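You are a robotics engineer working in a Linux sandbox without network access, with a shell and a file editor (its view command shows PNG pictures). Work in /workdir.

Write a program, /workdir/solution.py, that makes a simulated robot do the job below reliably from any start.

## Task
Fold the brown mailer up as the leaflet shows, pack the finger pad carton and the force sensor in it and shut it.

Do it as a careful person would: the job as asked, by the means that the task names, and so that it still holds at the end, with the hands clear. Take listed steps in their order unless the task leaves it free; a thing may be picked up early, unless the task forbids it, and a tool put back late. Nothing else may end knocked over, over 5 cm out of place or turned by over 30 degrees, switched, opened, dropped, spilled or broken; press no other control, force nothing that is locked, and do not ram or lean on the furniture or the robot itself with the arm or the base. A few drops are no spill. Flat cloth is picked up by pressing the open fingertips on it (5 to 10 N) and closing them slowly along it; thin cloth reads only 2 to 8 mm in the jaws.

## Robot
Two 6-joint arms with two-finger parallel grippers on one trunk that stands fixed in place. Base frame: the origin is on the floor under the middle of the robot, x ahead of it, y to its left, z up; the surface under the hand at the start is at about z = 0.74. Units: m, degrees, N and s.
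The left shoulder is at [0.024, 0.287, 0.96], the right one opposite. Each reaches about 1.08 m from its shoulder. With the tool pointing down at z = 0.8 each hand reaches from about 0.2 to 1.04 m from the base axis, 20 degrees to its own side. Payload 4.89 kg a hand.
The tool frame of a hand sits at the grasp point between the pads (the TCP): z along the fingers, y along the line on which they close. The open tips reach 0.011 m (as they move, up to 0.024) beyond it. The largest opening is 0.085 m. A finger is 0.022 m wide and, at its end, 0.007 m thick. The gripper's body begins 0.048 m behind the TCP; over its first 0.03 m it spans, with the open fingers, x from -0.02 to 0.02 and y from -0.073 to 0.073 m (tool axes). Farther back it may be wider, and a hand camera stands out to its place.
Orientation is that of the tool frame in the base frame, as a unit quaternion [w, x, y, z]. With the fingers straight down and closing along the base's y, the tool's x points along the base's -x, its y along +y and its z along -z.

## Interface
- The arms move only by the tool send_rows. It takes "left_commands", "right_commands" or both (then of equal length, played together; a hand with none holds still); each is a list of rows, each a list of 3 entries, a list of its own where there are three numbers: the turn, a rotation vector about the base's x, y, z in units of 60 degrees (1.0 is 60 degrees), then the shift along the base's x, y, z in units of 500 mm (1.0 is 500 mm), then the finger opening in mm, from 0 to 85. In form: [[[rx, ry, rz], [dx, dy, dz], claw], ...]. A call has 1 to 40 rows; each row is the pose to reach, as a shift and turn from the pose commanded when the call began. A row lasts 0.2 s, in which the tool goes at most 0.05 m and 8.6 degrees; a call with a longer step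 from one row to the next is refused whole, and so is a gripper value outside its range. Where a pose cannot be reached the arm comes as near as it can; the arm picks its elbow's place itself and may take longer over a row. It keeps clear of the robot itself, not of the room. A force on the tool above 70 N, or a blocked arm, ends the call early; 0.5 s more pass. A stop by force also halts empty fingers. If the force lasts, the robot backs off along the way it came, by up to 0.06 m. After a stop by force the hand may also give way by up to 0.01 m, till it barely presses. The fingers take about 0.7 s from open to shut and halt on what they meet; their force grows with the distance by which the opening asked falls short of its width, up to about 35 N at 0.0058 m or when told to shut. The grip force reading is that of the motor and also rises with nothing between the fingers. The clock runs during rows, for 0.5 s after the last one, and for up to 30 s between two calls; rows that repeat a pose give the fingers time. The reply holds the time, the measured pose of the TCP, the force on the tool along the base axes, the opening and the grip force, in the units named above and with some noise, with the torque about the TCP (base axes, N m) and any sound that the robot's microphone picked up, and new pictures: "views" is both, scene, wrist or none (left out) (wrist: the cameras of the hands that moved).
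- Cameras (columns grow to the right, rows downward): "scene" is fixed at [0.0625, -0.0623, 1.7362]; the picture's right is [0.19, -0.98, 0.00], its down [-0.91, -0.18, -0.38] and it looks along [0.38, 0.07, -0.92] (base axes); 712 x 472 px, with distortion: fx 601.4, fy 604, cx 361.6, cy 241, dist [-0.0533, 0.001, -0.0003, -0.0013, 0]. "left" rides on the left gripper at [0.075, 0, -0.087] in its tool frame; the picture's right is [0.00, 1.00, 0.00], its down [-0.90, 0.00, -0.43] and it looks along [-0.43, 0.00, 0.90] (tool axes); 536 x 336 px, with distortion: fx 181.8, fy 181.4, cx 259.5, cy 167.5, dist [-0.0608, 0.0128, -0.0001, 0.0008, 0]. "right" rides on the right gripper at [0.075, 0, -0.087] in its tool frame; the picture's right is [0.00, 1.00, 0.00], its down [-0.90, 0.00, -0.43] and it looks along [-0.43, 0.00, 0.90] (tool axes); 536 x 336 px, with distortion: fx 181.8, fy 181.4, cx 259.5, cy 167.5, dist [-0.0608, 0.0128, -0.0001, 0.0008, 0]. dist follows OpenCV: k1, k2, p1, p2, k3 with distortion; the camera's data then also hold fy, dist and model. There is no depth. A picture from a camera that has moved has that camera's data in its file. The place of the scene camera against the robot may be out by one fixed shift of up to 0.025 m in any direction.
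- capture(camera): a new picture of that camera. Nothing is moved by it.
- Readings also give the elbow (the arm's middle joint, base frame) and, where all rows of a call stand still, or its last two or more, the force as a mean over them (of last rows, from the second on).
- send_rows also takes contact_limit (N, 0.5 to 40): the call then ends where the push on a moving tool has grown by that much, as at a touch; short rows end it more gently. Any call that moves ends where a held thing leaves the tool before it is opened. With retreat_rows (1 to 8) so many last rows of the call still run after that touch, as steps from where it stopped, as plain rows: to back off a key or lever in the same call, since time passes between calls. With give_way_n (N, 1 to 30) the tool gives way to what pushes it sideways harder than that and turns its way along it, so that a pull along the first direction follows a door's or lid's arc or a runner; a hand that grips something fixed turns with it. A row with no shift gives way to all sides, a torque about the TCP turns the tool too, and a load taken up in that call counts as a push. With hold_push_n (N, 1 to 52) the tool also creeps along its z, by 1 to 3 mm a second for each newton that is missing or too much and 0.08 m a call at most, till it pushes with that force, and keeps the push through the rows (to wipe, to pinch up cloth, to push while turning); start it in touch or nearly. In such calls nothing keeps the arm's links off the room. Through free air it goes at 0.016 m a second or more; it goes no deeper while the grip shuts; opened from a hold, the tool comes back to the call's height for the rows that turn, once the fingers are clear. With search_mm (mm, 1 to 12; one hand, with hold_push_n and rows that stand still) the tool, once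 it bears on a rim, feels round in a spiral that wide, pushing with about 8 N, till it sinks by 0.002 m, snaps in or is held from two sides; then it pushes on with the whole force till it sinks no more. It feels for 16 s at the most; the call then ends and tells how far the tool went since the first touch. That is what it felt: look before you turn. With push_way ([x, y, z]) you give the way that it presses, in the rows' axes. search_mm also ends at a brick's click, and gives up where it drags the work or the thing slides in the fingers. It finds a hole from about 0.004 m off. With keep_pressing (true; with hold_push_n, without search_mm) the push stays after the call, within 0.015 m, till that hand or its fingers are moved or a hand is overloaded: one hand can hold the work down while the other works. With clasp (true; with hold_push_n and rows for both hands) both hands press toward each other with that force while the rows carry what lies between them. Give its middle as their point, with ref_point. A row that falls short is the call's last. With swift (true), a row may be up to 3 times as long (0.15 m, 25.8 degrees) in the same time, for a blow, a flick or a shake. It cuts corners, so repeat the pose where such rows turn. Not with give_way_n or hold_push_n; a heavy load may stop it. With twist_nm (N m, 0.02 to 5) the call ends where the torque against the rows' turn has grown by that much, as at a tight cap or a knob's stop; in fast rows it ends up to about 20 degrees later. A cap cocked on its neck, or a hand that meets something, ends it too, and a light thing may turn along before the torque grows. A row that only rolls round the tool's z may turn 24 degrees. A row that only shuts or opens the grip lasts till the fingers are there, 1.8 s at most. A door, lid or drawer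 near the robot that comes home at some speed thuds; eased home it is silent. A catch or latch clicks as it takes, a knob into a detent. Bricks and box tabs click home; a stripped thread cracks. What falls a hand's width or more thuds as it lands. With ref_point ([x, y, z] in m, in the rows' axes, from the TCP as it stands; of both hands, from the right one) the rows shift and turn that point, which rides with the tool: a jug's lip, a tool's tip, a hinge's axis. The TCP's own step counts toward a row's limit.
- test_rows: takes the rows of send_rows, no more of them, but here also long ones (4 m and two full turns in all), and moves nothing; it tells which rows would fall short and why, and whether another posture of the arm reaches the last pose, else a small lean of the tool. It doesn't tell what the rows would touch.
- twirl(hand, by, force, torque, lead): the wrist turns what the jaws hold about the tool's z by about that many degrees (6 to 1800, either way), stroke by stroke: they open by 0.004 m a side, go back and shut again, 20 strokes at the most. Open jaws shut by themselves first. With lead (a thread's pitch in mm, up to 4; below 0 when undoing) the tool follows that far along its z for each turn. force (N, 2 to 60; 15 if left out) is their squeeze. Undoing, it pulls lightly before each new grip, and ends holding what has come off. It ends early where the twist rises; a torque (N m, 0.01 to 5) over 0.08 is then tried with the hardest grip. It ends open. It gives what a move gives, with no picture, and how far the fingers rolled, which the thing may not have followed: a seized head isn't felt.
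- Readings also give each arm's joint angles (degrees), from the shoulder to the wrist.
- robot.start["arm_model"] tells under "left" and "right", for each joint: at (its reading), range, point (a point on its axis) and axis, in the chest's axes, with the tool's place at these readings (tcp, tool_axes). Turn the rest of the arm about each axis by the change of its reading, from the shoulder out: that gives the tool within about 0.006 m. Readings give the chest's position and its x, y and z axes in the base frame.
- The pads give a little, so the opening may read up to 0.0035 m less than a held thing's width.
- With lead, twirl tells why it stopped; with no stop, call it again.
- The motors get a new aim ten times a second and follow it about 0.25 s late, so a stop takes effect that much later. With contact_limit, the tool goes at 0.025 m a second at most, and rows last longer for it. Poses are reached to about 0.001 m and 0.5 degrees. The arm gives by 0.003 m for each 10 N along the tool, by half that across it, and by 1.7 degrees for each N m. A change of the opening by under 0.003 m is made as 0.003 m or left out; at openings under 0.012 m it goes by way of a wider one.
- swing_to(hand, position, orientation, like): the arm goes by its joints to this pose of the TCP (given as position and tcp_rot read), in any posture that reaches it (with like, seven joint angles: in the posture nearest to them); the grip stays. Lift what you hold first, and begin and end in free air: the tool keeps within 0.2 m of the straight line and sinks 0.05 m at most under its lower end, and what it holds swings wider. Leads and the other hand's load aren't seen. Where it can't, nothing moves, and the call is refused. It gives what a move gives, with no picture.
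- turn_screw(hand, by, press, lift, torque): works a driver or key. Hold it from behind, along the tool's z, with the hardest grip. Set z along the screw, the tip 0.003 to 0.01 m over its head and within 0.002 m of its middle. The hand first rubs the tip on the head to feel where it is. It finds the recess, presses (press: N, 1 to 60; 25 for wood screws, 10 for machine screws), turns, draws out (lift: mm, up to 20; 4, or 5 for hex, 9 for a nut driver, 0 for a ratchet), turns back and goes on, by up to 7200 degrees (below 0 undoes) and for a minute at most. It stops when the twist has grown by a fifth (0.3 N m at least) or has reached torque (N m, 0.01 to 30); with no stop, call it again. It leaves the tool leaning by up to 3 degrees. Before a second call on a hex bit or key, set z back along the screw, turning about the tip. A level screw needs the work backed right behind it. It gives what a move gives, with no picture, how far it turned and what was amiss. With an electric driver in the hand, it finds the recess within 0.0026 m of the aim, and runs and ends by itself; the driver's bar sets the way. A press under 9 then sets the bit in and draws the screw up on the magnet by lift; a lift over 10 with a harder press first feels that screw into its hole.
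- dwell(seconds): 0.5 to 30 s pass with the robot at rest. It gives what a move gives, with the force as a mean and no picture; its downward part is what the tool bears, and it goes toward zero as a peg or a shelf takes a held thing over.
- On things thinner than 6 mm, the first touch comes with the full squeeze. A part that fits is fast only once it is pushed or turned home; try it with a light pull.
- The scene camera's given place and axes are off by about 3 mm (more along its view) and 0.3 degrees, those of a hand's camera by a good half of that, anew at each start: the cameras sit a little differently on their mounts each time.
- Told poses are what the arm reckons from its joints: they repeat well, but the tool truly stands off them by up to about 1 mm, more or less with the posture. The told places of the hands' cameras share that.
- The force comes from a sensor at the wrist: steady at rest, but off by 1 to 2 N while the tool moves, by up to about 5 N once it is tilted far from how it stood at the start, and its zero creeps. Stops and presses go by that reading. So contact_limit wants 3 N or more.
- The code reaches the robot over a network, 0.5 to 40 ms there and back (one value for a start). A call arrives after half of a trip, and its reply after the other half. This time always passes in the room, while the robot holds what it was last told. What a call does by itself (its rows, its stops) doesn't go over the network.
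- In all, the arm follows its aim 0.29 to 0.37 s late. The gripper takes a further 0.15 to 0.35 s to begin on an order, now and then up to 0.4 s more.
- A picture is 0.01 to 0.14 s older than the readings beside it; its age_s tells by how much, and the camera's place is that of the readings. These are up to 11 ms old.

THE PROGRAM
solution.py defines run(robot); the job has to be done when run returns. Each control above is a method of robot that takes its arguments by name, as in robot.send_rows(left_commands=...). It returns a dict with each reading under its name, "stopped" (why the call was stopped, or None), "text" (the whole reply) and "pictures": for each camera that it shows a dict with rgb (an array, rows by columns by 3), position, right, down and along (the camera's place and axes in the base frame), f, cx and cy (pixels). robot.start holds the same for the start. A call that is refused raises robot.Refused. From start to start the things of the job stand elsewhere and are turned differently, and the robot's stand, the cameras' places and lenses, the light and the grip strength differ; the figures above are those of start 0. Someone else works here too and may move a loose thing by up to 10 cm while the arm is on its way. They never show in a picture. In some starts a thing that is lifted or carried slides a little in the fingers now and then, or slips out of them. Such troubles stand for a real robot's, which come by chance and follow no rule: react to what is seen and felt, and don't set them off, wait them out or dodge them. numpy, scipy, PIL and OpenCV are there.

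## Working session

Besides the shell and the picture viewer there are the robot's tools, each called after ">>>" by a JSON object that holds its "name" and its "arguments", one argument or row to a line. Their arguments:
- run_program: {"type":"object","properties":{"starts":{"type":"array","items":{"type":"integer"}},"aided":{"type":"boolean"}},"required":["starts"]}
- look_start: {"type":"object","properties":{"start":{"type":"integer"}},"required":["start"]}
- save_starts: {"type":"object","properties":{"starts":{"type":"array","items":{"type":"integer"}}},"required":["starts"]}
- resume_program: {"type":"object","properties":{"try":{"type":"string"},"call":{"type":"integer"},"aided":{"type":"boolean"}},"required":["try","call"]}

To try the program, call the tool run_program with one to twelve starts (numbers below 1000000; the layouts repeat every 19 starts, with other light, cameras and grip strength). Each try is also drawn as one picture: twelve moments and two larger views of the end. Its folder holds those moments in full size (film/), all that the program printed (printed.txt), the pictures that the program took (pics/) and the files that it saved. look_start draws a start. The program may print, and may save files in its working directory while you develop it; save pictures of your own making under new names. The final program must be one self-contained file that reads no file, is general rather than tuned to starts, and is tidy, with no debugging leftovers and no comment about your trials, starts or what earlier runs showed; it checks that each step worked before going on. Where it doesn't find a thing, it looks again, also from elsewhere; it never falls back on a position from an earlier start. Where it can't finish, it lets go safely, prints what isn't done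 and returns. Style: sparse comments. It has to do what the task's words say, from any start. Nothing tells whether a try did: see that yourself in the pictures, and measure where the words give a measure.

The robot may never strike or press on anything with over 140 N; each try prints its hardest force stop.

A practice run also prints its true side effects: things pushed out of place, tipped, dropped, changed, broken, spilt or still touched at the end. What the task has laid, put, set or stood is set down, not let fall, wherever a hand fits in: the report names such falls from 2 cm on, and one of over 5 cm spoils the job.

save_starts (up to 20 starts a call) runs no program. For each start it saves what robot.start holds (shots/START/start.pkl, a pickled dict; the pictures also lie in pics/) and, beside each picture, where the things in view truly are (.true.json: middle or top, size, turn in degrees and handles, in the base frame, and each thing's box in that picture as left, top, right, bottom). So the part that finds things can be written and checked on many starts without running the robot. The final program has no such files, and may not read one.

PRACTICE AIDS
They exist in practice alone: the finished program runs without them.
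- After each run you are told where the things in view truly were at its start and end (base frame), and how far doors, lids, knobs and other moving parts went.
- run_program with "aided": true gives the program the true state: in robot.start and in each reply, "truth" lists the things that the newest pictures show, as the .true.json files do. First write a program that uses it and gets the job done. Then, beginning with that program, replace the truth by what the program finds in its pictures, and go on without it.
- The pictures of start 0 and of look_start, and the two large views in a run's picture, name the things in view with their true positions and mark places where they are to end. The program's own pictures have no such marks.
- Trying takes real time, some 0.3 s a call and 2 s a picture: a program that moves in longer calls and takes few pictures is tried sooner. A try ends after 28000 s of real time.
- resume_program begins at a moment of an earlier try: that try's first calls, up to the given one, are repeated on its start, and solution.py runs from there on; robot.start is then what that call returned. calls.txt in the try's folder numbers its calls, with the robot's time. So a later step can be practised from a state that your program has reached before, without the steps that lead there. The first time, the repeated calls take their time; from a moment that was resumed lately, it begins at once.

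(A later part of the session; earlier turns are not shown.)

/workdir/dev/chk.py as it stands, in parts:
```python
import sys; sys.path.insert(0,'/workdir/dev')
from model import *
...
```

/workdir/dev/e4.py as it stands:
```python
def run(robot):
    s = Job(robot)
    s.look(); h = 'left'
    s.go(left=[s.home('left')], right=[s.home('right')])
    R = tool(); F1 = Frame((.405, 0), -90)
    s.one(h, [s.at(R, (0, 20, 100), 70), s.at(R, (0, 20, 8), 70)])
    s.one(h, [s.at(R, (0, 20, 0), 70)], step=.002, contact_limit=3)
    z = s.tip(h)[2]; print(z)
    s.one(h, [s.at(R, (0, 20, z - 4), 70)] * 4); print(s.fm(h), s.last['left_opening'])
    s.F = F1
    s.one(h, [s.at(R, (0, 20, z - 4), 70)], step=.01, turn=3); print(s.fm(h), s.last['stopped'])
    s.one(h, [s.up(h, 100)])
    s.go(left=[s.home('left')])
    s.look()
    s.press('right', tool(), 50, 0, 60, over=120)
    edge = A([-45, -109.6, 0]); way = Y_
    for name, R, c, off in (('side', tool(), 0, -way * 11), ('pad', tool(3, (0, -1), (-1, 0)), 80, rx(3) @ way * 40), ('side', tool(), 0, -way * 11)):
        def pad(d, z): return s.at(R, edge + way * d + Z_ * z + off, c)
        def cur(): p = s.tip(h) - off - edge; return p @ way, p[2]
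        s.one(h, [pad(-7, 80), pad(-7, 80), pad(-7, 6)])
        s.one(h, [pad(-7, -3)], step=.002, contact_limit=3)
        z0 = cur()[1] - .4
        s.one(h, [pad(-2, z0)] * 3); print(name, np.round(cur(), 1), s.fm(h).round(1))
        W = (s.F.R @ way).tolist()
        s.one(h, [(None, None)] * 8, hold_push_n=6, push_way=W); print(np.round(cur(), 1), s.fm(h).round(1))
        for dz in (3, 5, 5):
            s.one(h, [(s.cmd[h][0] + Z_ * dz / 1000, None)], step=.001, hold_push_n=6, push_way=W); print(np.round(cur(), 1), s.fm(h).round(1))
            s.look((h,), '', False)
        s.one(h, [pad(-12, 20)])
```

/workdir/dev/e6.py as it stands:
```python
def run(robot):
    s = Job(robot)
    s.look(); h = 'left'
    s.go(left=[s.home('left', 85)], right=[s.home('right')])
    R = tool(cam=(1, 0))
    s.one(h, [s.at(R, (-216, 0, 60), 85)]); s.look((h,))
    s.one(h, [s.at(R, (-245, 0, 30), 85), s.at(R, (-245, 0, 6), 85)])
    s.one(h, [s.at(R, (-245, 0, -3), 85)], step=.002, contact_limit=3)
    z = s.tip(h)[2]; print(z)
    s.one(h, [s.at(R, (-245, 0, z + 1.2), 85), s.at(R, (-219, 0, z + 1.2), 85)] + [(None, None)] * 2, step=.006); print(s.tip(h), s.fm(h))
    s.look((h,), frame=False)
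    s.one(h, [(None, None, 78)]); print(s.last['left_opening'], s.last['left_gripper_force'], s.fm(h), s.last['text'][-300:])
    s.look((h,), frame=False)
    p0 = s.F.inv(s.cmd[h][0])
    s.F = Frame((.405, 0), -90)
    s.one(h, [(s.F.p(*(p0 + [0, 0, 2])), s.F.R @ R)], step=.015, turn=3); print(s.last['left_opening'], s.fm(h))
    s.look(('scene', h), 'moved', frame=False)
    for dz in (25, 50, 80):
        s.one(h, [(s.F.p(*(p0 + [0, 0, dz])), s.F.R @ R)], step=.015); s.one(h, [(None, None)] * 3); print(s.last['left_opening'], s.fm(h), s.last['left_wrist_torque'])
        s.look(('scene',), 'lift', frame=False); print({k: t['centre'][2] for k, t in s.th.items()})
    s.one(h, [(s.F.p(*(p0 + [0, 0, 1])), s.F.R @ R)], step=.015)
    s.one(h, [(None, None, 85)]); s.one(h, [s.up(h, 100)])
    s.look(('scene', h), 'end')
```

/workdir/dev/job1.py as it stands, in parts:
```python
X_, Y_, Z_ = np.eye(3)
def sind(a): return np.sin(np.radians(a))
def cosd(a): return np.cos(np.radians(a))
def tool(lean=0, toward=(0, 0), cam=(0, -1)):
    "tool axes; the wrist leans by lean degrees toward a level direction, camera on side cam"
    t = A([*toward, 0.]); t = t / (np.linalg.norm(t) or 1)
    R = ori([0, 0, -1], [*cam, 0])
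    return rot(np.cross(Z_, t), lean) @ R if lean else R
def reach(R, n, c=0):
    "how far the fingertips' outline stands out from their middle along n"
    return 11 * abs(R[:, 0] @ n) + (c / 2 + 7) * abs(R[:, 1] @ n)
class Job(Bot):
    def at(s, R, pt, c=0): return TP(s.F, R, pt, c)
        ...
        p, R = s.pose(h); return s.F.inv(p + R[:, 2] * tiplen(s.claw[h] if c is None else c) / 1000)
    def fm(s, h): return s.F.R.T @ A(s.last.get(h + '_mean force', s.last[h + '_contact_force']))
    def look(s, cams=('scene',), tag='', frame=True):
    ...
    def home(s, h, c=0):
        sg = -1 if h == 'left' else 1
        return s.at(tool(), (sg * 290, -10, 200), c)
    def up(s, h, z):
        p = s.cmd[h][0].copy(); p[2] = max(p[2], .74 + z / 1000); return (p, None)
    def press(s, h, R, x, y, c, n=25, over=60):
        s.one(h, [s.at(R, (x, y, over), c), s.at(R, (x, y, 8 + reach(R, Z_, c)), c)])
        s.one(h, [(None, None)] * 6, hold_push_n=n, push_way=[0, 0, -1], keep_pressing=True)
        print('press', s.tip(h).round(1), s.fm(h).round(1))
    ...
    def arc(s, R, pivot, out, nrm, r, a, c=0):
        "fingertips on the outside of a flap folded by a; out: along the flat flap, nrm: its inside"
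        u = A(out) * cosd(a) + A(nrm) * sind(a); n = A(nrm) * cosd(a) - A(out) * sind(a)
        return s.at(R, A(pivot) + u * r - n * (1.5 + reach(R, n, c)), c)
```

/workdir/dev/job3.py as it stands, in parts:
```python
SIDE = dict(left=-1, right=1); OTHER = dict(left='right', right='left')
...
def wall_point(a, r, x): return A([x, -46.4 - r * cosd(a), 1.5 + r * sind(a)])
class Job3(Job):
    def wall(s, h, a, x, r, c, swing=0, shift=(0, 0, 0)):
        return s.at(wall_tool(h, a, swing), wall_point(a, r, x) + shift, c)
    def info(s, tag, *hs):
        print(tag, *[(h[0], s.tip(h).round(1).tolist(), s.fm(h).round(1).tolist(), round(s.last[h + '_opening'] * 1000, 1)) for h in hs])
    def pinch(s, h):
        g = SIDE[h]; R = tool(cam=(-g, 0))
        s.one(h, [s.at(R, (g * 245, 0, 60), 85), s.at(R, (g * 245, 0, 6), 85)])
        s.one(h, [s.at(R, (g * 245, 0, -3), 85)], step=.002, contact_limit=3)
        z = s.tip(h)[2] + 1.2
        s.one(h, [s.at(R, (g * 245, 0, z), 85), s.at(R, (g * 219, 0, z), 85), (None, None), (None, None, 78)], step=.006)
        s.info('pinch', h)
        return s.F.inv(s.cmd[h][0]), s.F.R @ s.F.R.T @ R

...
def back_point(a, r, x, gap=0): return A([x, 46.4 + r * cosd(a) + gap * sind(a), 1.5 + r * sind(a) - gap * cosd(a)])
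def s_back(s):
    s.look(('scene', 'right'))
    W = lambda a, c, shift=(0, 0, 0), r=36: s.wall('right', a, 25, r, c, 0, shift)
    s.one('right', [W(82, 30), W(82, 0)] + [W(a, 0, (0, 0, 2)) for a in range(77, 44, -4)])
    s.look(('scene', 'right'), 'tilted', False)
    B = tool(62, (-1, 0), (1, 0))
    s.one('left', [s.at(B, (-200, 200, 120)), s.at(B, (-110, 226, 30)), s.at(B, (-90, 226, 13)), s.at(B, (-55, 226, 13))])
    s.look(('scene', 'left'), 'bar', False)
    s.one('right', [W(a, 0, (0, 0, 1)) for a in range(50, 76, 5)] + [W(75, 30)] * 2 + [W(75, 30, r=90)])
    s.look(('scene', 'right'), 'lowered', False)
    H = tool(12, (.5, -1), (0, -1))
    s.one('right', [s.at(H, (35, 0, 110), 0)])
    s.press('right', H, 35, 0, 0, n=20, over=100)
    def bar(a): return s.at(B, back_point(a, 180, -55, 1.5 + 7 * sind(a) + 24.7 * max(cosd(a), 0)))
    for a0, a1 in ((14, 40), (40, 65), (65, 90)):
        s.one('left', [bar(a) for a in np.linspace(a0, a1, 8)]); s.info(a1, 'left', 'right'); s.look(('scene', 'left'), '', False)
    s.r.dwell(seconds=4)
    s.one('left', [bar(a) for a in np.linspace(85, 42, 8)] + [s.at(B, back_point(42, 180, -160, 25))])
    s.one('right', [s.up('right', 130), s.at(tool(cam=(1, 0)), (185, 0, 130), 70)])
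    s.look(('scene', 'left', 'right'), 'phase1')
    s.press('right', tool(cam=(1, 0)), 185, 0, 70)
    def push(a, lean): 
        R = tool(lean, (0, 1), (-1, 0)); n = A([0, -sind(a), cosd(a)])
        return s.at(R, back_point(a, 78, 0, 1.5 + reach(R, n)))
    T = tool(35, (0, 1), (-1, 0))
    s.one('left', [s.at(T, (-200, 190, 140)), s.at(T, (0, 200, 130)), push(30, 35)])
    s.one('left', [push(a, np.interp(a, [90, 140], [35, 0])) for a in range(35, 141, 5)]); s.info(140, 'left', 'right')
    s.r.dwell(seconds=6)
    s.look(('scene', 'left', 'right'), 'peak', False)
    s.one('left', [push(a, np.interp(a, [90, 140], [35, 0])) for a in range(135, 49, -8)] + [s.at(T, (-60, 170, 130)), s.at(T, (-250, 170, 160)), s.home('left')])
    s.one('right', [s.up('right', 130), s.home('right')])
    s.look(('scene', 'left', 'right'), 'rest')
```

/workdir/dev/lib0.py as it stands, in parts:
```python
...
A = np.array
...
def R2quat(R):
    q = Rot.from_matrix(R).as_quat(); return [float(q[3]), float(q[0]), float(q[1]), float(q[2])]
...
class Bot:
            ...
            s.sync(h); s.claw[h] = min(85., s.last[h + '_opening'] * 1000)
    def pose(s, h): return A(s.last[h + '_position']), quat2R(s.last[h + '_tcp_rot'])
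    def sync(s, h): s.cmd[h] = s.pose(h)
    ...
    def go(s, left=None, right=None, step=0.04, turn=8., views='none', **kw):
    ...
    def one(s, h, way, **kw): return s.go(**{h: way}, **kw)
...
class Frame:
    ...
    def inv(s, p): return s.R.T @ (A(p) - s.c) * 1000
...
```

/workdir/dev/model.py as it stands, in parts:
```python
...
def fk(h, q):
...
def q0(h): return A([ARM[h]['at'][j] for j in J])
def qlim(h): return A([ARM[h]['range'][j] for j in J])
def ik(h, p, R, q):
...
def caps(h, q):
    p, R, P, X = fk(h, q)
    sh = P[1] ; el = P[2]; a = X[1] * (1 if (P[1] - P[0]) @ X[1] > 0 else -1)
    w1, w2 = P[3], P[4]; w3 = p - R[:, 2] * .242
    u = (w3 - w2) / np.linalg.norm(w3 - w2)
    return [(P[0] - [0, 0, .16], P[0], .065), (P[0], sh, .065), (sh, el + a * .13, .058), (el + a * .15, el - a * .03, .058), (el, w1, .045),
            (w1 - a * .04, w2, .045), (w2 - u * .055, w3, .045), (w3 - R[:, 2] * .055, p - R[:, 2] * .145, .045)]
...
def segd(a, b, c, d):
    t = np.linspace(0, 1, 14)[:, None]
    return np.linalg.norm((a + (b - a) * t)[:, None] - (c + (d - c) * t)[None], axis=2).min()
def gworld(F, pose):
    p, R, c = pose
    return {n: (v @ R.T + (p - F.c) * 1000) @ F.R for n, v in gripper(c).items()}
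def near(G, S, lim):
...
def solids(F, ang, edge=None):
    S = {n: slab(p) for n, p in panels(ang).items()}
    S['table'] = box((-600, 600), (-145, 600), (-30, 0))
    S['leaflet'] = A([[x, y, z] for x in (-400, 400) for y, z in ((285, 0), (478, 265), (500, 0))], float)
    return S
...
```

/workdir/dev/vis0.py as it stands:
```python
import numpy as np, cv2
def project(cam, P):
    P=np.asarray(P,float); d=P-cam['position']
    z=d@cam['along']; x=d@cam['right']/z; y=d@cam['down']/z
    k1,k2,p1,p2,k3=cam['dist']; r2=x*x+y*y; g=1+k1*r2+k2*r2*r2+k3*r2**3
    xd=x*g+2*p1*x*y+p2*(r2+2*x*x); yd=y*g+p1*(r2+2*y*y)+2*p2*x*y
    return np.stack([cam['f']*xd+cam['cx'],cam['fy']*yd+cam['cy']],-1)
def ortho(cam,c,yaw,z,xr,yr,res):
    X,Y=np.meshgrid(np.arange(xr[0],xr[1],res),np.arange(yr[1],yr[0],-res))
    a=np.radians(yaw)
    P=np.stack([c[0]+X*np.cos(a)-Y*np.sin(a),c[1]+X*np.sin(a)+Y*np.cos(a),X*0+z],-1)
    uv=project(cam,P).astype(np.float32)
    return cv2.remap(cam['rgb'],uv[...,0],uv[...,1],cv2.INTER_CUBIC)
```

View /workdir/v/t.png

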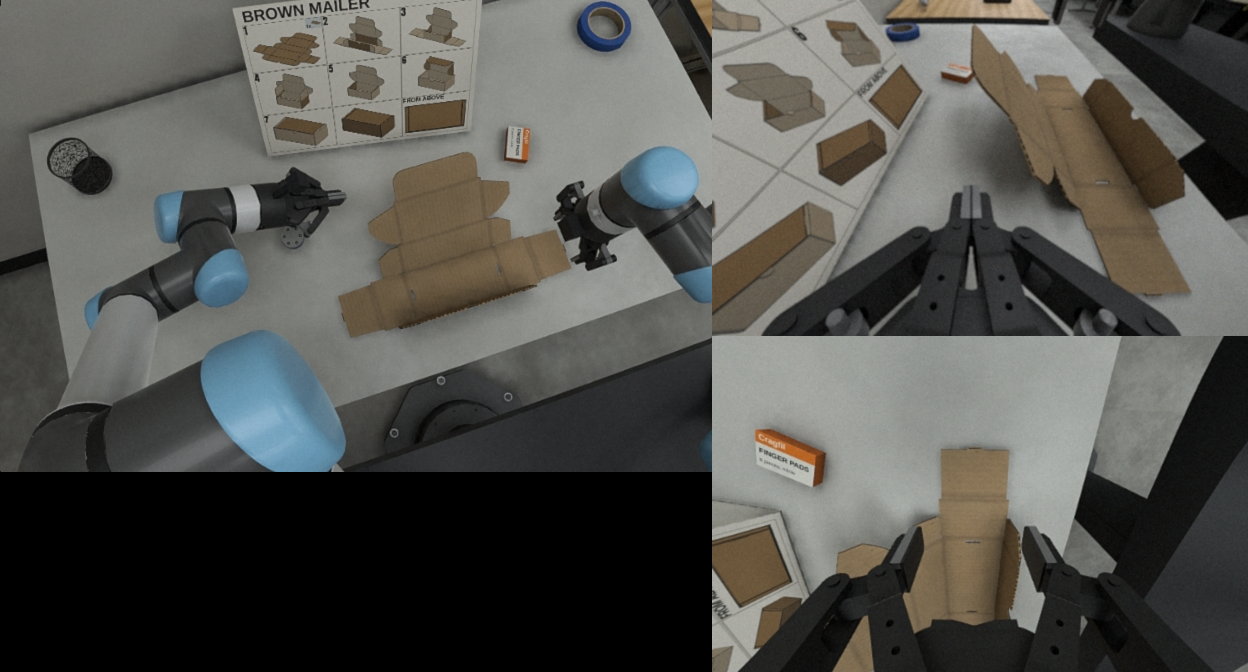

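```bash
cd /workdir && cat > dev/mock.py <<'EOF'
"offline dry run: checks every row for clearance against the expected panel angles (s.ang)"
import sys; sys.path.insert(0, '/workdir/dev')
import model as M, inspect
from model import *
class Mock:
    class Refused(Exception): pass
    def __init__(m, lim=6):
        m.lim = lim; m.q = {h: q0(h) for h in ('left', 'right')}; m.P = {}; m.quiet = False
        for h in m.q:
            p, R, _, _ = fk(h, m.q[h]); m.P[h] = (p, R, 85.)
        m.start = m.reply()
    def reply(m, stopped=None):
        r = dict(stopped=stopped, text='', pictures={}, t=0)
        for h, (p, R, c) in m.P.items():
            r.update({h + '_position': p, h + '_tcp_rot': R2quat(R), h + '_opening': c / 1000, h + '_contact_force': [0, 0, 0], h + '_wrist_torque': [0, 0, 0], h + '_gripper_force': 0})
        return r
    def dwell(m, seconds): return m.reply()
    def send_rows(m, left_commands=None, right_commands=None, views=None, **kw):
        rows = {h: v for h, v in (('left', left_commands), ('right', right_commands)) if v}
        P0 = dict(m.P); worst = {}; stop = None; F = m.job.F; S = solids(F, m.job.ang)
        for k in getattr(m.job, 'moving', '').split(): S.pop(k, None)
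        def note(k, v, lim, w=''):
            if v < lim and (k not in worst or v < worst[k][0]): worst[k] = (round(v), w)
        n = len(next(iter(rows.values())))
        for i in range(n):
            for h, v in rows.items():
                t, d, c = v[i]; pose = (P0[h][0] + A(d) * .5, Rot.from_rotvec(np.radians(A(t) * 60)).as_matrix() @ P0[h][1], c)
                if 'hold_push_n' in kw or 'contact_limit' in kw:
                    low = min(x[:, 2].min() for x in gworld(F, pose).values())
                    if 'hold_push_n' in kw and low < 12: pose = (pose[0] - [0, 0, (low - 3) / 1000], *pose[1:])
                    elif low < 0: pose = (pose[0] - [0, 0, low / 1000], *pose[1:]); stop = 'the force on the tool changed'
                m.P[h] = pose
            if m.quiet or (i % 2 and i < n - 1):
                for h in rows: m.q[h], e = ik(h, *m.P[h][:2], m.q[h])
                continue
            G = {h: gworld(F, m.P[h]) for h in m.P}
            for h in rows:
                m.q[h], e = ik(h, *m.P[h][:2], m.q[h]); q = m.q[h]; L = qlim(h); C = caps(h, q); a = h[0].upper() + ' '
                note(a + 'IK', -e * 1000, -1); mg = np.minimum(q - L[:, 0], L[:, 1] - q); note(a + 'limit', mg.min(), 10, 'j%d' % (mg.argmin() + 1))
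                note(a + 'sing', abs(np.sin(np.radians(q[4]))) * 57, 15)
                note(a + 'low', (min(min(x[2], y[2]) - r for x, y, r in C[4:]) - .74) * 1000, 30)
                note(a + 'leaf', min(min((F.inv(x) - [0, 270, 0]) @ A([0, -.81, .59]) for x in (u, w)) - r * 1000 for u, w, r in C[3:]), 25)
                note(a + 'body', min(min(np.hypot(max(x[0] - .14, 0), max(x[2] - .80, 0)) for x in (u, w)) - r for u, w, r in C[4:]) * 1000, 60)
                note(a + 'own', min(segd(u, w, c, d) - r - s for u, w, r in C[5:] for c, d, s in C[:3]) * 1000, 30)
                for k, (part, d) in near(G[h], S, m.lim).items(): note(a + k, d, m.lim, f'{part}@{i}')
            C = {h: caps(h, m.q[h]) for h in m.P}
            note('arms', min(segd(a, b, c, d) - r - s for a, b, r in C['left'] for c, d, s in C['right']) * 1000, 35, f'@{i}')
            for k, (part, d) in near(G['left'], G['right'], 25).items(): note('hands', d, 25, f'{part}/{k}@{i}')
            if stop: break
        if worst:
            fr = [f for f in inspect.stack() if f.function.startswith('s_')]
            print(f'{fr[0].function}:{fr[0].lineno - fr[0].frame.f_code.co_firstlineno}' if fr else '', f'n={n}', '; '.join(f'{k} {v}{" " + w if w else ""}' for k, (v, w) in worst.items()))
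        return m.reply(stop)
def load(*files, x0=.42, ang={}):
    g = {}
    for f in ('lib0', 'job1') + files: exec(compile(open(f'/workdir/dev/{f}.py').read(), f, 'exec'), g)
    m = Mock(); s = g['Job3'](m); m.job = s; s.F = Frame((x0, 0), -90); s.ang = dict(ang)
    s.look = lambda *a, **k: None; s.info = lambda *a: None
    m.quiet = True; s.go(left=[s.home('left')], right=[s.home('right')]); m.quiet = False
    return g, s
EOF
python3 - <<'EOF'
s=open('/workdir/dev/job3.py').read()
s=s.replace("class Job3(Job):\n","class Job3(Job):\n    ang = {}; moving = ''\n")
s=s.replace("    s.one('right', [W(82, 30), W(82, 0)] + [W(a, 0, (0, 0, 2))","    s.moving = 'fw tf'\n    s.one('right', [W(82, 30), W(82, 0)] + [W(a, 0, (0, 0, 2))")
s=s.replace("    H = tool(12, (.5, -1), (0, -1))","    s.moving = 'tf l bw lbe rbe llw rlw'\n    H = tool(12, (.5, -1), (0, -1))")
s=s.replace("    s.one('right', [s.up('right', 130), s.at(tool(cam=(1, 0)), (185, 0, 130), 70)])","    s.ang['bw'] = 50; s.moving = ''\n    s.one('right', [s.up('right', 130), s.at(tool(cam=(1, 0)), (185, 0, 130), 70)])")
open('/workdir/dev/job3.py','w').write(s)
EOF
cd dev && time python3 -c "
from mock import *
g,s=load('job3',ang=dict(fw=82))
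g['s_back'](s)"
```

```text
s_back:4 n=22 R body 37
s_back:7 n=20 L table 3 pad+@18
s_back:14 n=4 R base 5 pad-@3
s_back:14 n=6 R base 0 pad-@0; R table 3 pad-@0
press [35.  -0.   5.7] [0. 0. 0.]
s_back:23 n=4 R riw 5 pad-@3
s_back:23 n=6 R riw 0 pad-@0; R table 3 pad-@0
press [185.   0.   3.] [0. 0. 0.]
s_back:28 n=31 L leaf 3; L tf -17 base@30; L l -3 out-@30
s_back:29 n=22 L l -15 fol+@6; L tf -35 base@2
s_back:32 n=31 L l -8 out+@8; L tf -31 base@10
real	0m1.748s
user	0m1.807s
sys	0m0.064s
```

```bash
cd /workdir && python3 - <<'EOF'
s=open('/workdir/dev/job3.py').read()
s=s[:s.index('def s_back')]
s+='''def s_back(s):
    s.look(('scene', 'right'))
    W = lambda a, c, shift=(0, 0, 0), r=36: s.wall('right', a, 25, r, c, 0, shift)
    s.moving = 'fw tf'
    s.one('right', [W(82, 30), W(82, 0)] + [W(a, 0, (0, 0, (82 - a) * .7)) for a in range(77, 46, -5)])
    B = tool(62, (-1, 0), (1, 0))
    s.one('left', [s.at(B, (-200, 200, 120)), s.at(B, (-110, 226, 30)), s.at(B, (-90, 226, 15)), s.at(B, (-55, 226, 15))])
    s.one('right', [W(a, 0, (0, 0, (77 - a) * .7 + 1)) for a in range(52, 78, 5)] + [W(77, 30)] * 2 + [W(77, 30, r=90)])
    s.moving = 'tf l bw lbe rbe llw rlw'
    H = tool(12, (.5, -1), (0, -1))
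    s.one('right', [s.at(H, (35, 0, 110), 0)])
    s.press('right', H, 35, 0, 0, n=20, over=100)
    def bar(a): return s.at(B, back_point(a, 180, -55, 1.5 + 7 * sind(a) + max(24.7 * cosd(a), -9.7 * cosd(a))))
    s.one('left', [bar(a) for a in np.linspace(14, 94, 21)])
    s.r.dwell(seconds=4)
    s.one('left', [bar(a) for a in np.linspace(88, 45, 8)])
    s.ang['bw'] = 52; s.moving = ''
    s.one('right', [s.up('right', 130), s.at(tool(cam=(1, 0)), (190, 0, 130), 70)])
    s.press('right', tool(cam=(1, 0)), 190, 0, 70)
    s.moving = 'tf l bw lbe rbe llw rlw'
    s.one('left', [bar(a) for a in np.linspace(50, 145, 24)])
    s.r.dwell(seconds=6)
    s.look(('scene', 'left', 'right'), 'peak', False)
    s.one('left', [bar(a) for a in np.linspace(138, 72, 10)])
    s.ang['bw'] = 82; s.moving = ''
    s.one('left', [s.at(B, back_point(72, 180, -170, 16)), s.at(B, (-220, 0, 200))])
    s.one('right', [s.up('right', 130), s.home('right')])
    s.look(('scene', 'left', 'right'), 'rest')
def s_hold(s, h, a=88):
    g = SIDE[h]; s.moving = ''
    W = lambda a, c, r=36: s.wall(h, a, g * 28, r, c, 22, (0, 0, 0))
    s.one(h, [W(82, 35, 120), W(82, 35)])
    s.moving = 'fw'
    s.one(h, [W(82, 0), W(a, 0)]); s.info('hold', h)
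    s.ang['fw'] = a
def s_letgo(s, h):
    g = SIDE[h]; s.moving = 'fw'
    W = lambda a, c, r=36: s.wall(h, a, g * 28, r, c, 22, (0, 0, 0))
    s.one(h, [W(s.ang['fw'], 35), W(s.ang['fw'], 35, 120)]); s.moving = ''
    s.one(h, [s.home(h)])
def s_ears(s, h):
    g = SIDE[h]; B = tool(60, (g, 0), (-g, 0))
    for e, n in ((-1, 'fe'), (1, 'be')):
        name = h[0] + n; lean = 90 - s.ang['fw' if e < 0 else 'bw']
        def tip(a, z=22): return s.arc(B, (g * 89.7, e * (46.4 + 20 * sind(lean)), z), (g, 0, 0), (0, -e, 0), 30, a)
        s.moving = ''
        s.one(h, [s.at(B, (g * 200, 0, 100)), s.at(B, (g * 175, e * 75, 40)), tip(-25)])
        s.moving = name
        s.one(h, [tip(a) for a in range(-15, 161, 8)])
        s.r.dwell(seconds=5)
        s.look((h,), 'peak', False)
        s.one(h, [tip(a) for a in range(150, 69, -16)])
        s.ang[name] = 94; s.moving = ''
        s.one(h, [s.at(B, (g * 150, e * 15, 35))])
        s.look((h,), 'rest', False)
    s.one(h, [s.at(B, (g * 230, 0, 100))])
def s_side(s, h):
    g = SIDE[h]; H = OTHER[h]; k = h[0]
    W = lambda a, dz: s.wall(H, a, -g * 28, 36, 0, 22, (0, 0, dz))
    T = lambda lean: tool(lean, (g, 0))
    s.moving = 'fw'
    s.one(h, [s.at(T(48), (g * 260, 0, 70)), s.at(T(48), (g * 250, 0, 9))])
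    s.one(H, [W(74, 20), W(72, 52)], step=.015)
    s.look((H,), 'lifted', False)
    s.moving = f'fw {k}ow {k}wt {k}iw'
    s.one(h, [s.at(T(48), (g * 207, 0, 9))], step=.015)
    s.one(H, [W(76, 12), W(88, 0)], step=.015)
    way = []
    for a in range(14, 91, 6):
        R = T(np.interp(a, [50, 90], [48, 35])); r = np.interp(a, [14, 60], [115, 105])
        way.append(s.arc(R, (g * 93.3, 0, 1.5), (g, 0, 0), Z_, r - 0, a))
    way[0:4] = [s.at(T(48), (g * x, 0, z)) for x, z in ((205, 20), (200, 32), (194, 44), (186, 57))]
    s.one(h, way); s.info('up', h); s.look((H,), 'up', False)
    way = []
    for a in range(0, 89, 8):
        R = T(np.interp(a, [0, 80], [35, 0]))
        way.append(s.arc(R, (g * np.interp(a, [0, 90], [93, 91]), 0, 64.5), Z_, (-g, 0, 0), 42, a))
    s.one(h, way); s.info('over', h); s.look((H,), 'over', False)
    x, z = 91 - 42, 69
    S = lambda inner, outer, z: s.at(T(0), (g * (inner + outer) / 2, 0, z), outer - inner)
    s.one(h, [S(x, x + c, z) for c in (15, 30, 45, 60)]); s.info('open', h); s.look((H,), 'open', False)
    s.one(h, [S(49, 109, 60), S(50, 108, 50), S(53, 106, 40), S(58, 103, 32), S(64, 100, 26)], step=.005); s.info('down', h); s.look((H,), 'down', False)
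    for i, o in ((72, 97), (78, 96), (83, 95)):
        s.one(h, [S(i, o, 24)] * 3); s.info('shut', h); s.look((H,), '', False)
    s.one(h, [s.at(T(0), (g * 90, 0, 24), 0)] * 3); s.info('shut', h); print([l for l in s.last['text'].split('\\n') if 'sound' in l or 'click' in l]); s.look((H,), '', False)
    s.one(h, [s.at(T(0), (g * 90, 0, 24), 30)] * 2)
    s.ang.update({k + 'ow': 90, k + 'wt': 90, k + 'iw': 90}); s.moving = 'fw'
    s.look((H,), 'loose', False)
    s.one(h, [s.at(T(0), (g * 90, 0, 100), 30), s.home(h)])
    s.look((H, 'scene'), 'done', False)
'''
open('/workdir/dev/job3.py','w').write(s)
EOF
cd dev && time python3 -c "
from mock import *
g,s=load('job3',ang=dict(fw=82))
g['s_back'](s)
g['s_hold'](s,'right');g['s_ears'](s,'left');g['s_letgo'](s,'right');s.go(left=[s.home('left')])
g['s_hold'](s,'left');g['s_ears'](s,'right');g['s_side'](s,'right');g['s_letgo'](s,'left');g['s_hold'](s,'right');g['s_side'](s,'left')
"
```

```text
s_back:6 n=20 L table 5 pad+@18
s_back:11 n=4 R base 5 pad-@3
s_back:11 n=6 R base 0 pad-@0; R table 3 pad-@0
press [35.  -0.   5.7] [0. 0. 0.]
s_back:18 n=4 R riw 5 pad-@3
s_back:18 n=6 R riw 0 pad-@0; R table 3 pad-@0
press [190.   0.   3.] [0. 0. 0.]
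s_back:20 n=24 L own -2; L limit 7 j3
s_back:23 n=10 L limit 10 j3; L own 12
s_ears:6 n=8 L limit 8 j3; L own 0
s_ears:8 n=22 L limit 9 j3; L own 12
s_ears:6 n=8 L lbe 5 pad+@7
s_ears:6 n=19 R limit 8 j3; R own 4
s_ears:8 n=22 R limit 9 j3; R own 12
s_ears:6 n=8 R rbe 5 pad-@7
s_side:5 n=14 R table 4 pad-@13
s_side:9 n=3 R table 4 pad-@0
s_side:27 n=3 R rfe 2 pad+@0; R rbe 2 pad+@0
s_side:28 n=3 R rfe -5 pad+@0; R rbe -5 pad+@0
[]
s_side:5 n=8 L table 4 pad+@7
s_side:9 n=3 L table 4 pad+@0
s_side:27 n=3 L lfe 2 pad-@0; L lbe 2 pad-@0
s_side:28 n=3 L lfe -5 pad-@0; L lbe -5 pad-@0
[]
real	0m3.790s
user	0m3.821s
sys	0m0.064s
```

```bash
cd /workdir && python3 - <<'EOF'
s=open('/workdir/dev/job3.py').read()
s=s.replace("    def bar(a): return s.at(B, back_point(a, 180, -55, 1.5 + 7 * sind(a) + max(24.7 * cosd(a), -9.7 * cosd(a))))\n",
"""    def bar(a):
        R = tool(np.interp(a, [85, 130], [62, 30]), (-1, 0), (1, 0)); n = A([0, -sind(a), cosd(a)])
        return s.at(R, back_point(a, 180, -55, 1.5 + reach(R, n) + 30 * max(-R[:, 2] @ n, 0)))
""")
s=s.replace("s.at(B, (-220, 0, 200))","s.at(tool(45, (-1, 0), (1, 0)), (-220, 40, 200))")
s=s.replace("    g = SIDE[h]; B = tool(60, (g, 0), (-g, 0))\n    for e, n in ((-1, 'fe'), (1, 'be')):\n","    g = SIDE[h]\n    for e, n, tilt in ((-1, 'fe', 40), (1, 'be', 55)):\n        B = tool(tilt, (g, 0), (-g, 0))\n")
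s=s.replace("s.at(B, (g * 200, 0, 100)), s.at(B, (g * 175, e * 75, 40)), tip(-25)]","s.at(B, (g * 170, 0, 100)), s.at(B, (g * 165, e * 72, 35)), tip(-30)]").replace("s.at(B, (g * 230, 0, 100))","s.at(B, (g * 200, 10, 100))")
open('/workdir/dev/job3.py','w').write(s)
EOF
cd dev && time python3 -c "
from mock import *
g,s=load('job3',ang=dict(fw=82))
g['s_back'](s)
g['s_hold'](s,'right');g['s_ears'](s,'left');g['s_letgo'](s,'right');s.go(left=[s.home('left')])
g['s_hold'](s,'left');g['s_ears'](s,'right')
"; cd ..; grep -n "" runs/020_start7/calls.txt | sed -n 14,24p
cat > dev/m.py <<'EOF'
def run(robot):
    s = Job3(robot); s.ang = dict(fw=82)
    s_back(s)
    s_hold(s, 'right'); s_ears(s, 'left'); s_letgo(s, 'right'); s.go(left=[s.home('left')])
    s.look(('scene', 'left', 'right'))
    s_hold(s, 'left'); s_ears(s, 'right')
    s.look(('scene', 'left', 'right'), 'ears')
EOF
cat dev/lib0.py dev/job1.py dev/job3.py dev/m.py > solution.py
```

```text
s_back:6 n=20 L table 5 pad+@18
s_back:11 n=4 R base 5 pad-@3
s_back:11 n=6 R base 0 pad-@0; R table 3 pad-@0
press [35.  -0.   5.7] [0. 0. 0.]
s_back:20 n=4 R riw 5 pad-@3
s_back:20 n=6 R riw 0 pad-@0; R table 3 pad-@0
press [190.   0.   3.] [0. 0. 0.]
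s_ears:7 n=8 L own 9; L limit 9 j3
s_ears:9 n=22 L own 25; L fw -2 out+@21
s_ears:12 n=6 L fw -1 out+@0
s_ears:9 n=22 L llw 4 palm@21
s_ears:12 n=6 L llw 5 palm@0
s_ears:7 n=18 R own 9; R limit 9 j3
s_ears:9 n=22 R own 25; R fw -2 out-@21
s_ears:12 n=6 R fw -1 out-@0
s_ears:9 n=22 R rlw 4 palm@21
s_ears:12 n=6 R rlw 5 palm@0
14:14 41.1 s capture
15:15 41.1 s capture
16:16 46.9 s send_rows
17:17 53.4 s dwell
18:18 56.7 s send_rows
19:19 56.7 s capture
20:20 56.7 s capture
21:21 56.8 s capture
22:22 56.8 s capture
23:23 60.3 s send_rows
24:24 60.3 s capture
real	0m2.766s
user	0m2.913s
sys	0m0.045s
```

```bash
cd /workdir && python3 - <<'EOF'
s=open('/workdir/dev/job3.py').read()
s=s.replace("((-1, 'fe', 40), (1, 'be', 55)):\n        B = tool(tilt, (g, 0), (-g, 0))","((-1, 'fe', 48), (1, 'be', 58)):\n        k = .22 if e < 0 else -.1; B = tool(tilt, (g, k), (-g, -k))")
s=s.replace("s.at(B, (g * 165, e * 72, 35)), tip(-30)]","s.at(B, (g * 156, e * 40, 30)), s.at(B, (g * 150, e * 72, 26)), tip(-30)]")
open('/workdir/dev/job3.py','w').write(s)
EOF
cd dev && time python3 -c "
from mock import *
g,s=load('job3',ang=dict(fw=82,bw=82))
g['s_hold'](s,'right');g['s_ears'](s,'left')
"; cd ..; cat dev/lib0.py dev/job1.py dev/job3.py dev/m.py > solution.py
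```

```text
s_ears:7 n=18 L lfe 2 fol-@17
s_ears:7 n=8 L lbe 4 pad+@7
real	0m0.975s
user	0m1.124s
sys	0m0.044s
```

>>> {"name": "resume_program", "arguments": {
  "try": "020_start7",
  "call": 20,
  "aided": true
}}

```text
start 7: the program ran to its end; ended at 198 s after 68 calls; force stops 0; side effects: spares mailer front is still touched; picture: runs/021_start7/film.png
truly, at the start (base frame, m): brown mailer middle [0.472, 0.091, 0.741], turned -96.0 degrees; finger pad carton middle [0.645, -0.217, 0.749], turned 154.0 degrees; brown mailer inside top [0.476, 0.091, 0.743], turned -96.0 degrees; force sensor middle [0.596, 0.273, 0.749], turned 17.0 degrees; brown mailer right inner wall middle [0.451, -0.102, 0.741], turned to -0.0 degrees (shut 90.0, open 0.0); brown mailer right wall top middle [0.454, -0.068, 0.741], turned to -0.0 degrees (shut 90.0, open 0.0); brown mailer right back ear middle [0.536, -0.027, 0.741], turned to 0.0 degrees (shut 90.0, open 0.0); brown mailer right outer wall middle [0.458, -0.033, 0.741], turned to -0.0 degrees (shut 90.0, open 0.0); brown mailer right lid wing middle [0.613, -0.03, 0.741], turned to 0.0 degrees (shut 90.0, open 0.0); brown mailer left inner wall middle [0.493, 0.284, 0.741], turned to -0.0 degrees (shut 90.0, open 0.0); brown mailer left wall top middle [0.489, 0.25, 0.741], turned to -0.0 degrees (shut 90.0, open 0.0); brown mailer right front ear middle [0.384, -0.01, 0.741], turned to -0.0 degrees (shut 90.0, open 0.0); brown mailer left back ear middle [0.56, 0.192, 0.741], turned to 0.0 degrees (shut 90.0, open 0.0); brown mailer left outer wall middle [0.485, 0.215, 0.741], turned to -0.0 degrees (shut 90.0, open 0.0); brown mailer left lid wing middle [0.636, 0.178, 0.741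], turned to 0.0 degrees (shut 90.0, open 0.0); pen pot middle [0.848, 0.63, 0.789], turned -90.0 degrees
truly, at the end (base frame, m): brown mailer middle [0.415, -0.001, 0.742], turned -90.0 degrees; finger pad carton middle [0.645, -0.217, 0.749], turned 154.0 degrees; brown mailer inside top [0.419, -0.001, 0.744], turned -90.0 degrees; force sensor middle [0.596, 0.273, 0.749], turned 17.0 degrees; brown mailer front wall middle [0.368, -0.001, 0.775], turned to 87.0 degrees (shut 90.0, open 0.0); brown mailer left front ear middle [0.388, 0.09, 0.774], turned to 86.2 degrees (shut 90.0, open 0.0); brown mailer left back ear middle [0.452, 0.092, 0.776], turned to 81.2 degrees (shut 90.0, open 0.0); brown mailer right inner wall middle [0.415, -0.195, 0.743], turned to 0.7 degrees (shut 90.0, open 0.0); brown mailer back wall middle [0.471, -0.001, 0.772], turned to 73.3 degrees (shut 90.0, open 0.0); brown mailer left outer wall middle [0.415, 0.124, 0.743], turned to 0.1 degrees (shut 90.0, open 0.0); brown mailer right wall top middle [0.415, -0.161, 0.743], turned to -0.6 degrees (shut 90.0, open 0.0); brown mailer right front ear middle [0.388, -0.093, 0.774], turned to 86.1 degrees (shut 90.0, open 0.0); brown mailer right lid wing middle [0.495, -0.106, 0.843], turned to -3.6 degrees (shut 90.0, open 0.0); brown mailer lid middle [0.494, -0.001, 0.844], turned to 0.7 degrees (shut 90.0, open 0.0); brown mailer left wall top middle [0.415, 0.159, 0.743], turned to 0.1 degrees (shut 90.0, open 0.0); brown mailer right outer wall middle [0.415, -0.126, 0.743], turned to 0.1 degrees (shut 90.0, open 0.0)
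truly, parts that move: brown mailer right inner wall turns from 90 (shut) to 0 (open) degrees: -0 at the start, -0 to 1 on the way, 0.7 at the end; brown mailer right wall top turns from 90 (shut) to 0 (open) degrees: -0 at the start, -0.9 to 1.2 on the way, -0.6 at the end; brown mailer right back ear turns from 90 (shut) to 0 (open) degrees: 0 at the start, -2.8 to 140.9 on the way, 82.1 at the end; brown mailer right outer wall turns from 90 (shut) to 0 (open) degrees: -0 at the start, -0.8 to 1.8 on the way, 0.1 at the end; brown mailer right lid wing turns from 90 (shut) to 0 (open) degrees: 0 at the start, -6.5 to 0.4 on the way, -3.6 at the end; brown mailer left inner wall turns from 90 (shut) to 0 (open) degrees: -0 at the start, -5.3 to 2.1 on the way, 0.4 at the end; brown mailer left wall top turns from 90 (shut) to 0 (open) degrees: -0 at the start, -4.9 to 1.9 on the way, 0.1 at the end; brown mailer right front ear turns from 90 (shut) to 0 (open) degrees: -0 at the start, -5.3 to 147.5 on the way, 86.1 at the end
 T ([0.416, 0.0, 0.742], -90.0, 0) {'fw': 81.0, 'rfe': -1.2, 'lfe': -1.2, 'rwt': 0.8, 'riw': 0.8}
press [34.6  0.8  4.1] [ 1.1  0.8 14.5]
SHORT right 0.0076
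SHORT right 0.0058
press [190.5  -0.2   1.2] [ 2.  -1.9 21.3]
peak T ([0.415, -0.001, 0.742], -90.0, 0) {'riw': 0.9, 'rwt': -0.9, 'tf': 3.0, 'rbe': -2.8, 'llw': 0.7, 'rfe': -1.1, 'rlw': -6.5, 'l': 10.7, 'lfe': -1.1, 'fw': 80.8, 'lbe': -2.8, 'bw': 136.6}
STOP stopped in row 3 (right hand): the held thing left the tool; the comma
rest T ([0.415, -0.001, 0.741], -90.0, 0) {'rlw': -3.5, 'riw': 0.7, 'rwt': -0.6, 'rfe': -1.1, 'rbe': -1.2, 'llw': 0.7, 'l': 1.3, 'fw': 80.8, 'bw': 77.8, 'tf': 1.4}
hold ('r', [28.0, -47.1, 38.0], [1.1, 1.2, 1.0], 2.9)
peak T ([0.415, -0.002, 0.742], -90.0, 1) {'lfe': 147.8, 'fw': 87.2, 'lbe': -1.2, 'rfe': -1.1, 'bw': 75.8, 'llw': 0.7, 'rbe': -1.2, 'l': 1.0}
rest T ([0.415, -0.001, 0.742], -90.0, 1) {'fw': 87.2, 'rfe': -1.1, 'lfe': 86.3, 'lbe': -1.2, 'bw': 75.8, 'llw': 0.7, 'rbe': -1.2, 'l': 1.0}
peak T ([0.415, -0.002, 0.742], -90.0, 1) {'lbe': 139.5, 'fw': 87.3, 'lfe': 86.3, 'rfe': -1.1, 'llw': 0.7, 'bw': 74.2, 'l': 0.9, 'rbe': -1.2}
rest T ([0.415, -0.001, 0.742], -90.0, 1) {'fw': 87.2, 'rfe': -1.1, 'lbe': 81.3, 'lfe': 86.3, 'llw': 0.7, 'bw': 73.8, 'rbe': -1.2, 'l': 0.9}
 T ([0.415, -0.001, 0.742], -90.0, 0) {'llw': 0.7, 'rlw': -3.5, 'riw': 0.7, 'rwt': -0.6, 'rfe': -1.1, 'rbe': -1.2, 'lfe': 86.3, 'lbe': 81.3}
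hold ('l', [-27.7, -47.7, 37.2], [-1.3, -0.4, 0.2], 2.9)
peak T ([0.415, -0.001, 0.743], -90.0, 1) {'rfe': 147.4, 'fw': 87.0, 'lfe': 86.2, 'rbe': -1.2, 'rwt': -0.6, 'lbe': 81.3, 'bw': 72.9, 'riw': 0.7, 'rlw': -3.6, 'l': 0.8}
rest T ([0.415, -0.001, 0.742], -90.0, 1) {'fw': 87.0, 'rwt': -0.6, 'riw': 0.7, 'lfe': 86.2, 'rfe': 86.1, 'rbe': -1.2, 'lbe': 81.3, 'bw': 72.9, 'rlw': -3.6, 'l': 0.8}
peak T ([0.415, -0.001, 0.742], -90.0, 1) {'rbe': 140.9, 'fw': 86.9, 'rfe': 86.1, 'lfe': 86.2, 'rwt': -0.6, 'rlw': -3.6, 'bw': 74.3, 'lbe': 81.3, 'riw': 0.7, 'l': 0.7}
rest T ([0.415, -0.001, 0.742], -90.0, 1) {'fw': 87.0, 'rwt': -0.6, 'riw': 0.7, 'lfe': 86.2, 'rbe': 82.1, 'rfe': 86.1, 'lbe': 81.2, 'rlw': -3.6, 'bw': 73.3, 'l': 0.7}
ears T ([0.415, -0.001, 0.742], -90.0, 1) {'fw': 87.0, 'lfe': 86.2, 'lbe': 81.2, 'riw': 0.7, 'bw': 73.3, 'rwt': -0.6, 'rfe': 86.1, 'rlw': -3.6, 'l': 0.7}
```

```bash
cd /workdir && cat > dev/m.py <<'EOF'
def run(robot):
    s = Job3(robot); s.ang = dict(fw=88); s.F = Frame((.415, -.001), -90); s.claw['left'] = 0
    s_side(s, 'right')
EOF
cat dev/lib0.py dev/job1.py dev/job3.py dev/m.py > solution.py
```

```text
(no output)
```

>>> {"name": "resume_program", "arguments": {
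  "try": "021_start7",
  "call": 68,
  "aided": true
}}

```text
start 7: the program ran to its end; ended at 188 s after 26 calls; force stops 0; side effects: none; picture: runs/022_start7/film.png
truly, at the start (base frame, m): brown mailer middle [0.472, 0.091, 0.741], turned -96.0 degrees; finger pad carton middle [0.645, -0.217, 0.749], turned 154.0 degrees; brown mailer inside top [0.476, 0.091, 0.743], turned -96.0 degrees; force sensor middle [0.596, 0.273, 0.749], turned 17.0 degrees; brown mailer right inner wall middle [0.451, -0.102, 0.741], turned to -0.0 degrees (shut 90.0, open 0.0); brown mailer right wall top middle [0.454, -0.068, 0.741], turned to -0.0 degrees (shut 90.0, open 0.0); brown mailer right back ear middle [0.536, -0.027, 0.741], turned to 0.0 degrees (shut 90.0, open 0.0); brown mailer right outer wall middle [0.458, -0.033, 0.741], turned to -0.0 degrees (shut 90.0, open 0.0); brown mailer right lid wing middle [0.613, -0.03, 0.741], turned to 0.0 degrees (shut 90.0, open 0.0); brown mailer left inner wall middle [0.493, 0.284, 0.741], turned to -0.0 degrees (shut 90.0, open 0.0); brown mailer left wall top middle [0.489, 0.25, 0.741], turned to -0.0 degrees (shut 90.0, open 0.0); brown mailer right front ear middle [0.384, -0.01, 0.741], turned to -0.0 degrees (shut 90.0, open 0.0); brown mailer left back ear middle [0.56, 0.192, 0.741], turned to 0.0 degrees (shut 90.0, open 0.0); brown mailer left outer wall middle [0.485, 0.215, 0.741], turned to -0.0 degrees (shut 90.0, open 0.0); brown mailer left lid wing middle [0.636, 0.178, 0.741], turned to 0.0 degrees (shut 90.0, open 0.0); pen pot middle [0.848, 0.63, 0.789], turned -90.0 degrees
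truly, at the end (base frame, m): brown mailer middle [0.461, -0.039, 0.741], turned -100.0 degrees; finger pad carton middle [0.645, -0.217, 0.749], turned 154.0 degrees; brown mailer inside top [0.465, -0.04, 0.743], turned -100.0 degrees; force sensor middle [0.596, 0.273, 0.749], turned 17.0 degrees; brown mailer left front ear middle [0.436, 0.059, 0.777], turned to 86.2 degrees (shut 90.0, open 0.0); brown mailer front wall middle [0.401, -0.028, 0.769], turned to 62.0 degrees (shut 90.0, open 0.0); brown mailer left outer wall middle [0.484, 0.084, 0.742], turned to 0.3 degrees (shut 90.0, open 0.0); brown mailer left back ear middle [0.515, 0.046, 0.776], turned to 81.3 degrees (shut 90.0, open 0.0); brown mailer left wall top middle [0.49, 0.118, 0.742], turned to 0.1 degrees (shut 90.0, open 0.0); brown mailer back wall middle [0.517, -0.049, 0.771], turned to 70.8 degrees (shut 90.0, open 0.0); brown mailer right front ear middle [0.382, -0.136, 0.768], turned to -1.1 degrees (shut 90.0, open 0.0); brown mailer left inner wall middle [0.496, 0.152, 0.742], turned to 0.4 degrees (shut 90.0, open 0.0); brown mailer left lid wing middle [0.56, 0.05, 0.843], turned to 0.7 degrees (shut 90.0, open 0.0); brown mailer lid middle [0.542, -0.053, 0.844], turned to 0.3 degrees (shut 90.0, open 0.0); brown mailer right lid wing middle [0.524, -0.157, 0.842], turned to -3.6 degrees (shut 90.0, open 0.0); brown mailer right outer wall middle [0.439, -0.162, 0.742], turned to 0.1 degrees (shut 90.0, open 0.0)
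truly, parts that move: brown mailer right inner wall turns from 90 (shut) to 0 (open) degrees: -0 at the start, -0 to 0.9 on the way, 0.2 at the end; brown mailer right wall top turns from 90 (shut) to 0 (open) degrees: -0 at the start, -0.9 to 0.8 on the way, -0.4 at the end; brown mailer right back ear turns from 90 (shut) to 0 (open) degrees: 0 at the start, -2.8 to 0.1 on the way, -1.2 at the end; brown mailer right outer wall turns from 90 (shut) to 0 (open) degrees: -0 at the start, -0.3 to 0.4 on the way, 0.1 at the end; brown mailer right lid wing turns from 90 (shut) to 0 (open) degrees: 0 at the start, -6.5 to 0.4 on the way, -3.6 at the end; brown mailer left inner wall turns from 90 (shut) to 0 (open) degrees: -0 at the start, -0 to 0.5 on the way, 0.4 at the end; brown mailer left wall top turns from 90 (shut) to 0 (open) degrees: -0 at the start, -0 to 0.1 on the way, 0.1 at the end; brown mailer right front ear turns from 90 (shut) to 0 (open) degrees: -0 at the start, -1.2 to -0 on the way, -1.1 at the end
lifted T ([0.432, -0.025, 0.741], -92.0, 0) {'riw': 0.7, 'rwt': -0.6, 'lfe': 86.2, 'fw': 64.7, 'rfe': -1.1, 'lbe': 81.3, 'rbe': -1.2, 'llw': 0.7, 'bw': 72.0}
up ('r', [107.2, -0.1, 106.1], [3.0, 1.6, 1.0], 0.0)
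up T ([0.461, -0.039, 0.741], -100.0, 0) {'lfe': 86.2, 'fw': 62.0, 'rfe': -1.1, 'rlw': -3.6, 'rbe': -1.2, 'lbe': 81.3, 'bw': 70.8}
over ('r', [49.1, 0.1, 67.7], [0.0, 0.7, -0.1], 0.0)
over T ([0.461, -0.039, 0.741], -100.0, 0) {'fw': 62.0, 'lfe': 86.2, 'rfe': -1.1, 'bw': 70.8, 'rbe': -1.2, 'lbe': 81.3, 'rlw': -3.6, 'tf': 1.3}
open ('r', [78.9, -0.0, 69.1], [-0.4, 0.6, 0.1], 59.5)
open T ([0.461, -0.039, 0.741], -100.0, 0) {'lfe': 86.2, 'fw': 62.0, 'rfe': -1.1, 'bw': 70.8, 'rbe': -1.2, 'rlw': -3.6, 'lbe': 81.3}
down ('r', [81.7, 0.2, 25.3], [0.0, 0.0, 0.5], 35.5)
down T ([0.461, -0.039, 0.741], -100.0, 0) {'fw': 62.0, 'rfe': -1.1, 'lfe': 86.2, 'bw': 70.8, 'rbe': -1.2, 'rlw': -3.6, 'lbe': 81.3}
shut ('r', [83.8, -0.2, 23.4], [-0.4, 0.3, 0.4], 24.8)
 T ([0.461, -0.039, 0.741], -100.0, 0) {'fw': 62.0, 'rfe': -1.1, 'lfe': 86.2, 'bw': 70.8, 'rbe': -1.2, 'rlw': -3.6, 'lbe': 81.3}
shut ('r', [86.9, -0.5, 23.9], [-0.5, 0.2, -0.1], 17.5)
 T ([0.461, -0.039, 0.741], -100.0, 0) {'rfe': -1.1, 'fw': 62.0, 'lfe': 86.2, 'rbe': -1.2, 'bw': 70.8, 'rlw': -3.6, 'lbe': 81.3}
shut ('r', [89.1, 0.0, 24.3], [-0.3, 0.2, -0.0], 11.5)
 T ([0.461, -0.039, 0.741], -100.0, 0) {'rfe': -1.1, 'fw': 62.0, 'lfe': 86.2, 'rbe': -1.2, 'bw': 70.8, 'rlw': -3.6, 'lbe': 81.3}
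shut ('r', [90.2, -0.3, 24.2], [-0.3, 0.3, -0.1], 0.0)
[]
 T ([0.461, -0.039, 0.741], -100.0, 0) {'rfe': -1.1, 'fw': 62.0, 'lfe': 86.2, 'rbe': -1.2, 'bw': 70.8, 'rlw': -3.6, 'lbe': 81.3}
loose T ([0.461, -0.039, 0.741], -100.0, 0) {'rfe': -1.1, 'fw': 62.0, 'lfe': 86.2, 'rbe': -1.2, 'bw': 70.8, 'rlw': -3.6, 'lbe': 81.3}
done T ([0.461, -0.039, 0.741], -100.0, 0) {'lfe': 86.2, 'fw': 62.0, 'lbe': 81.3, 'bw': 70.8, 'rfe': -1.1, 'llw': 0.7, 'rlw': -3.6}
```

```bash
cd /workdir && tail -3 runs/021_start7/calls.txt
```

```text
86 198.2 s capture
87 198.3 s capture
88 198.3 s capture
```

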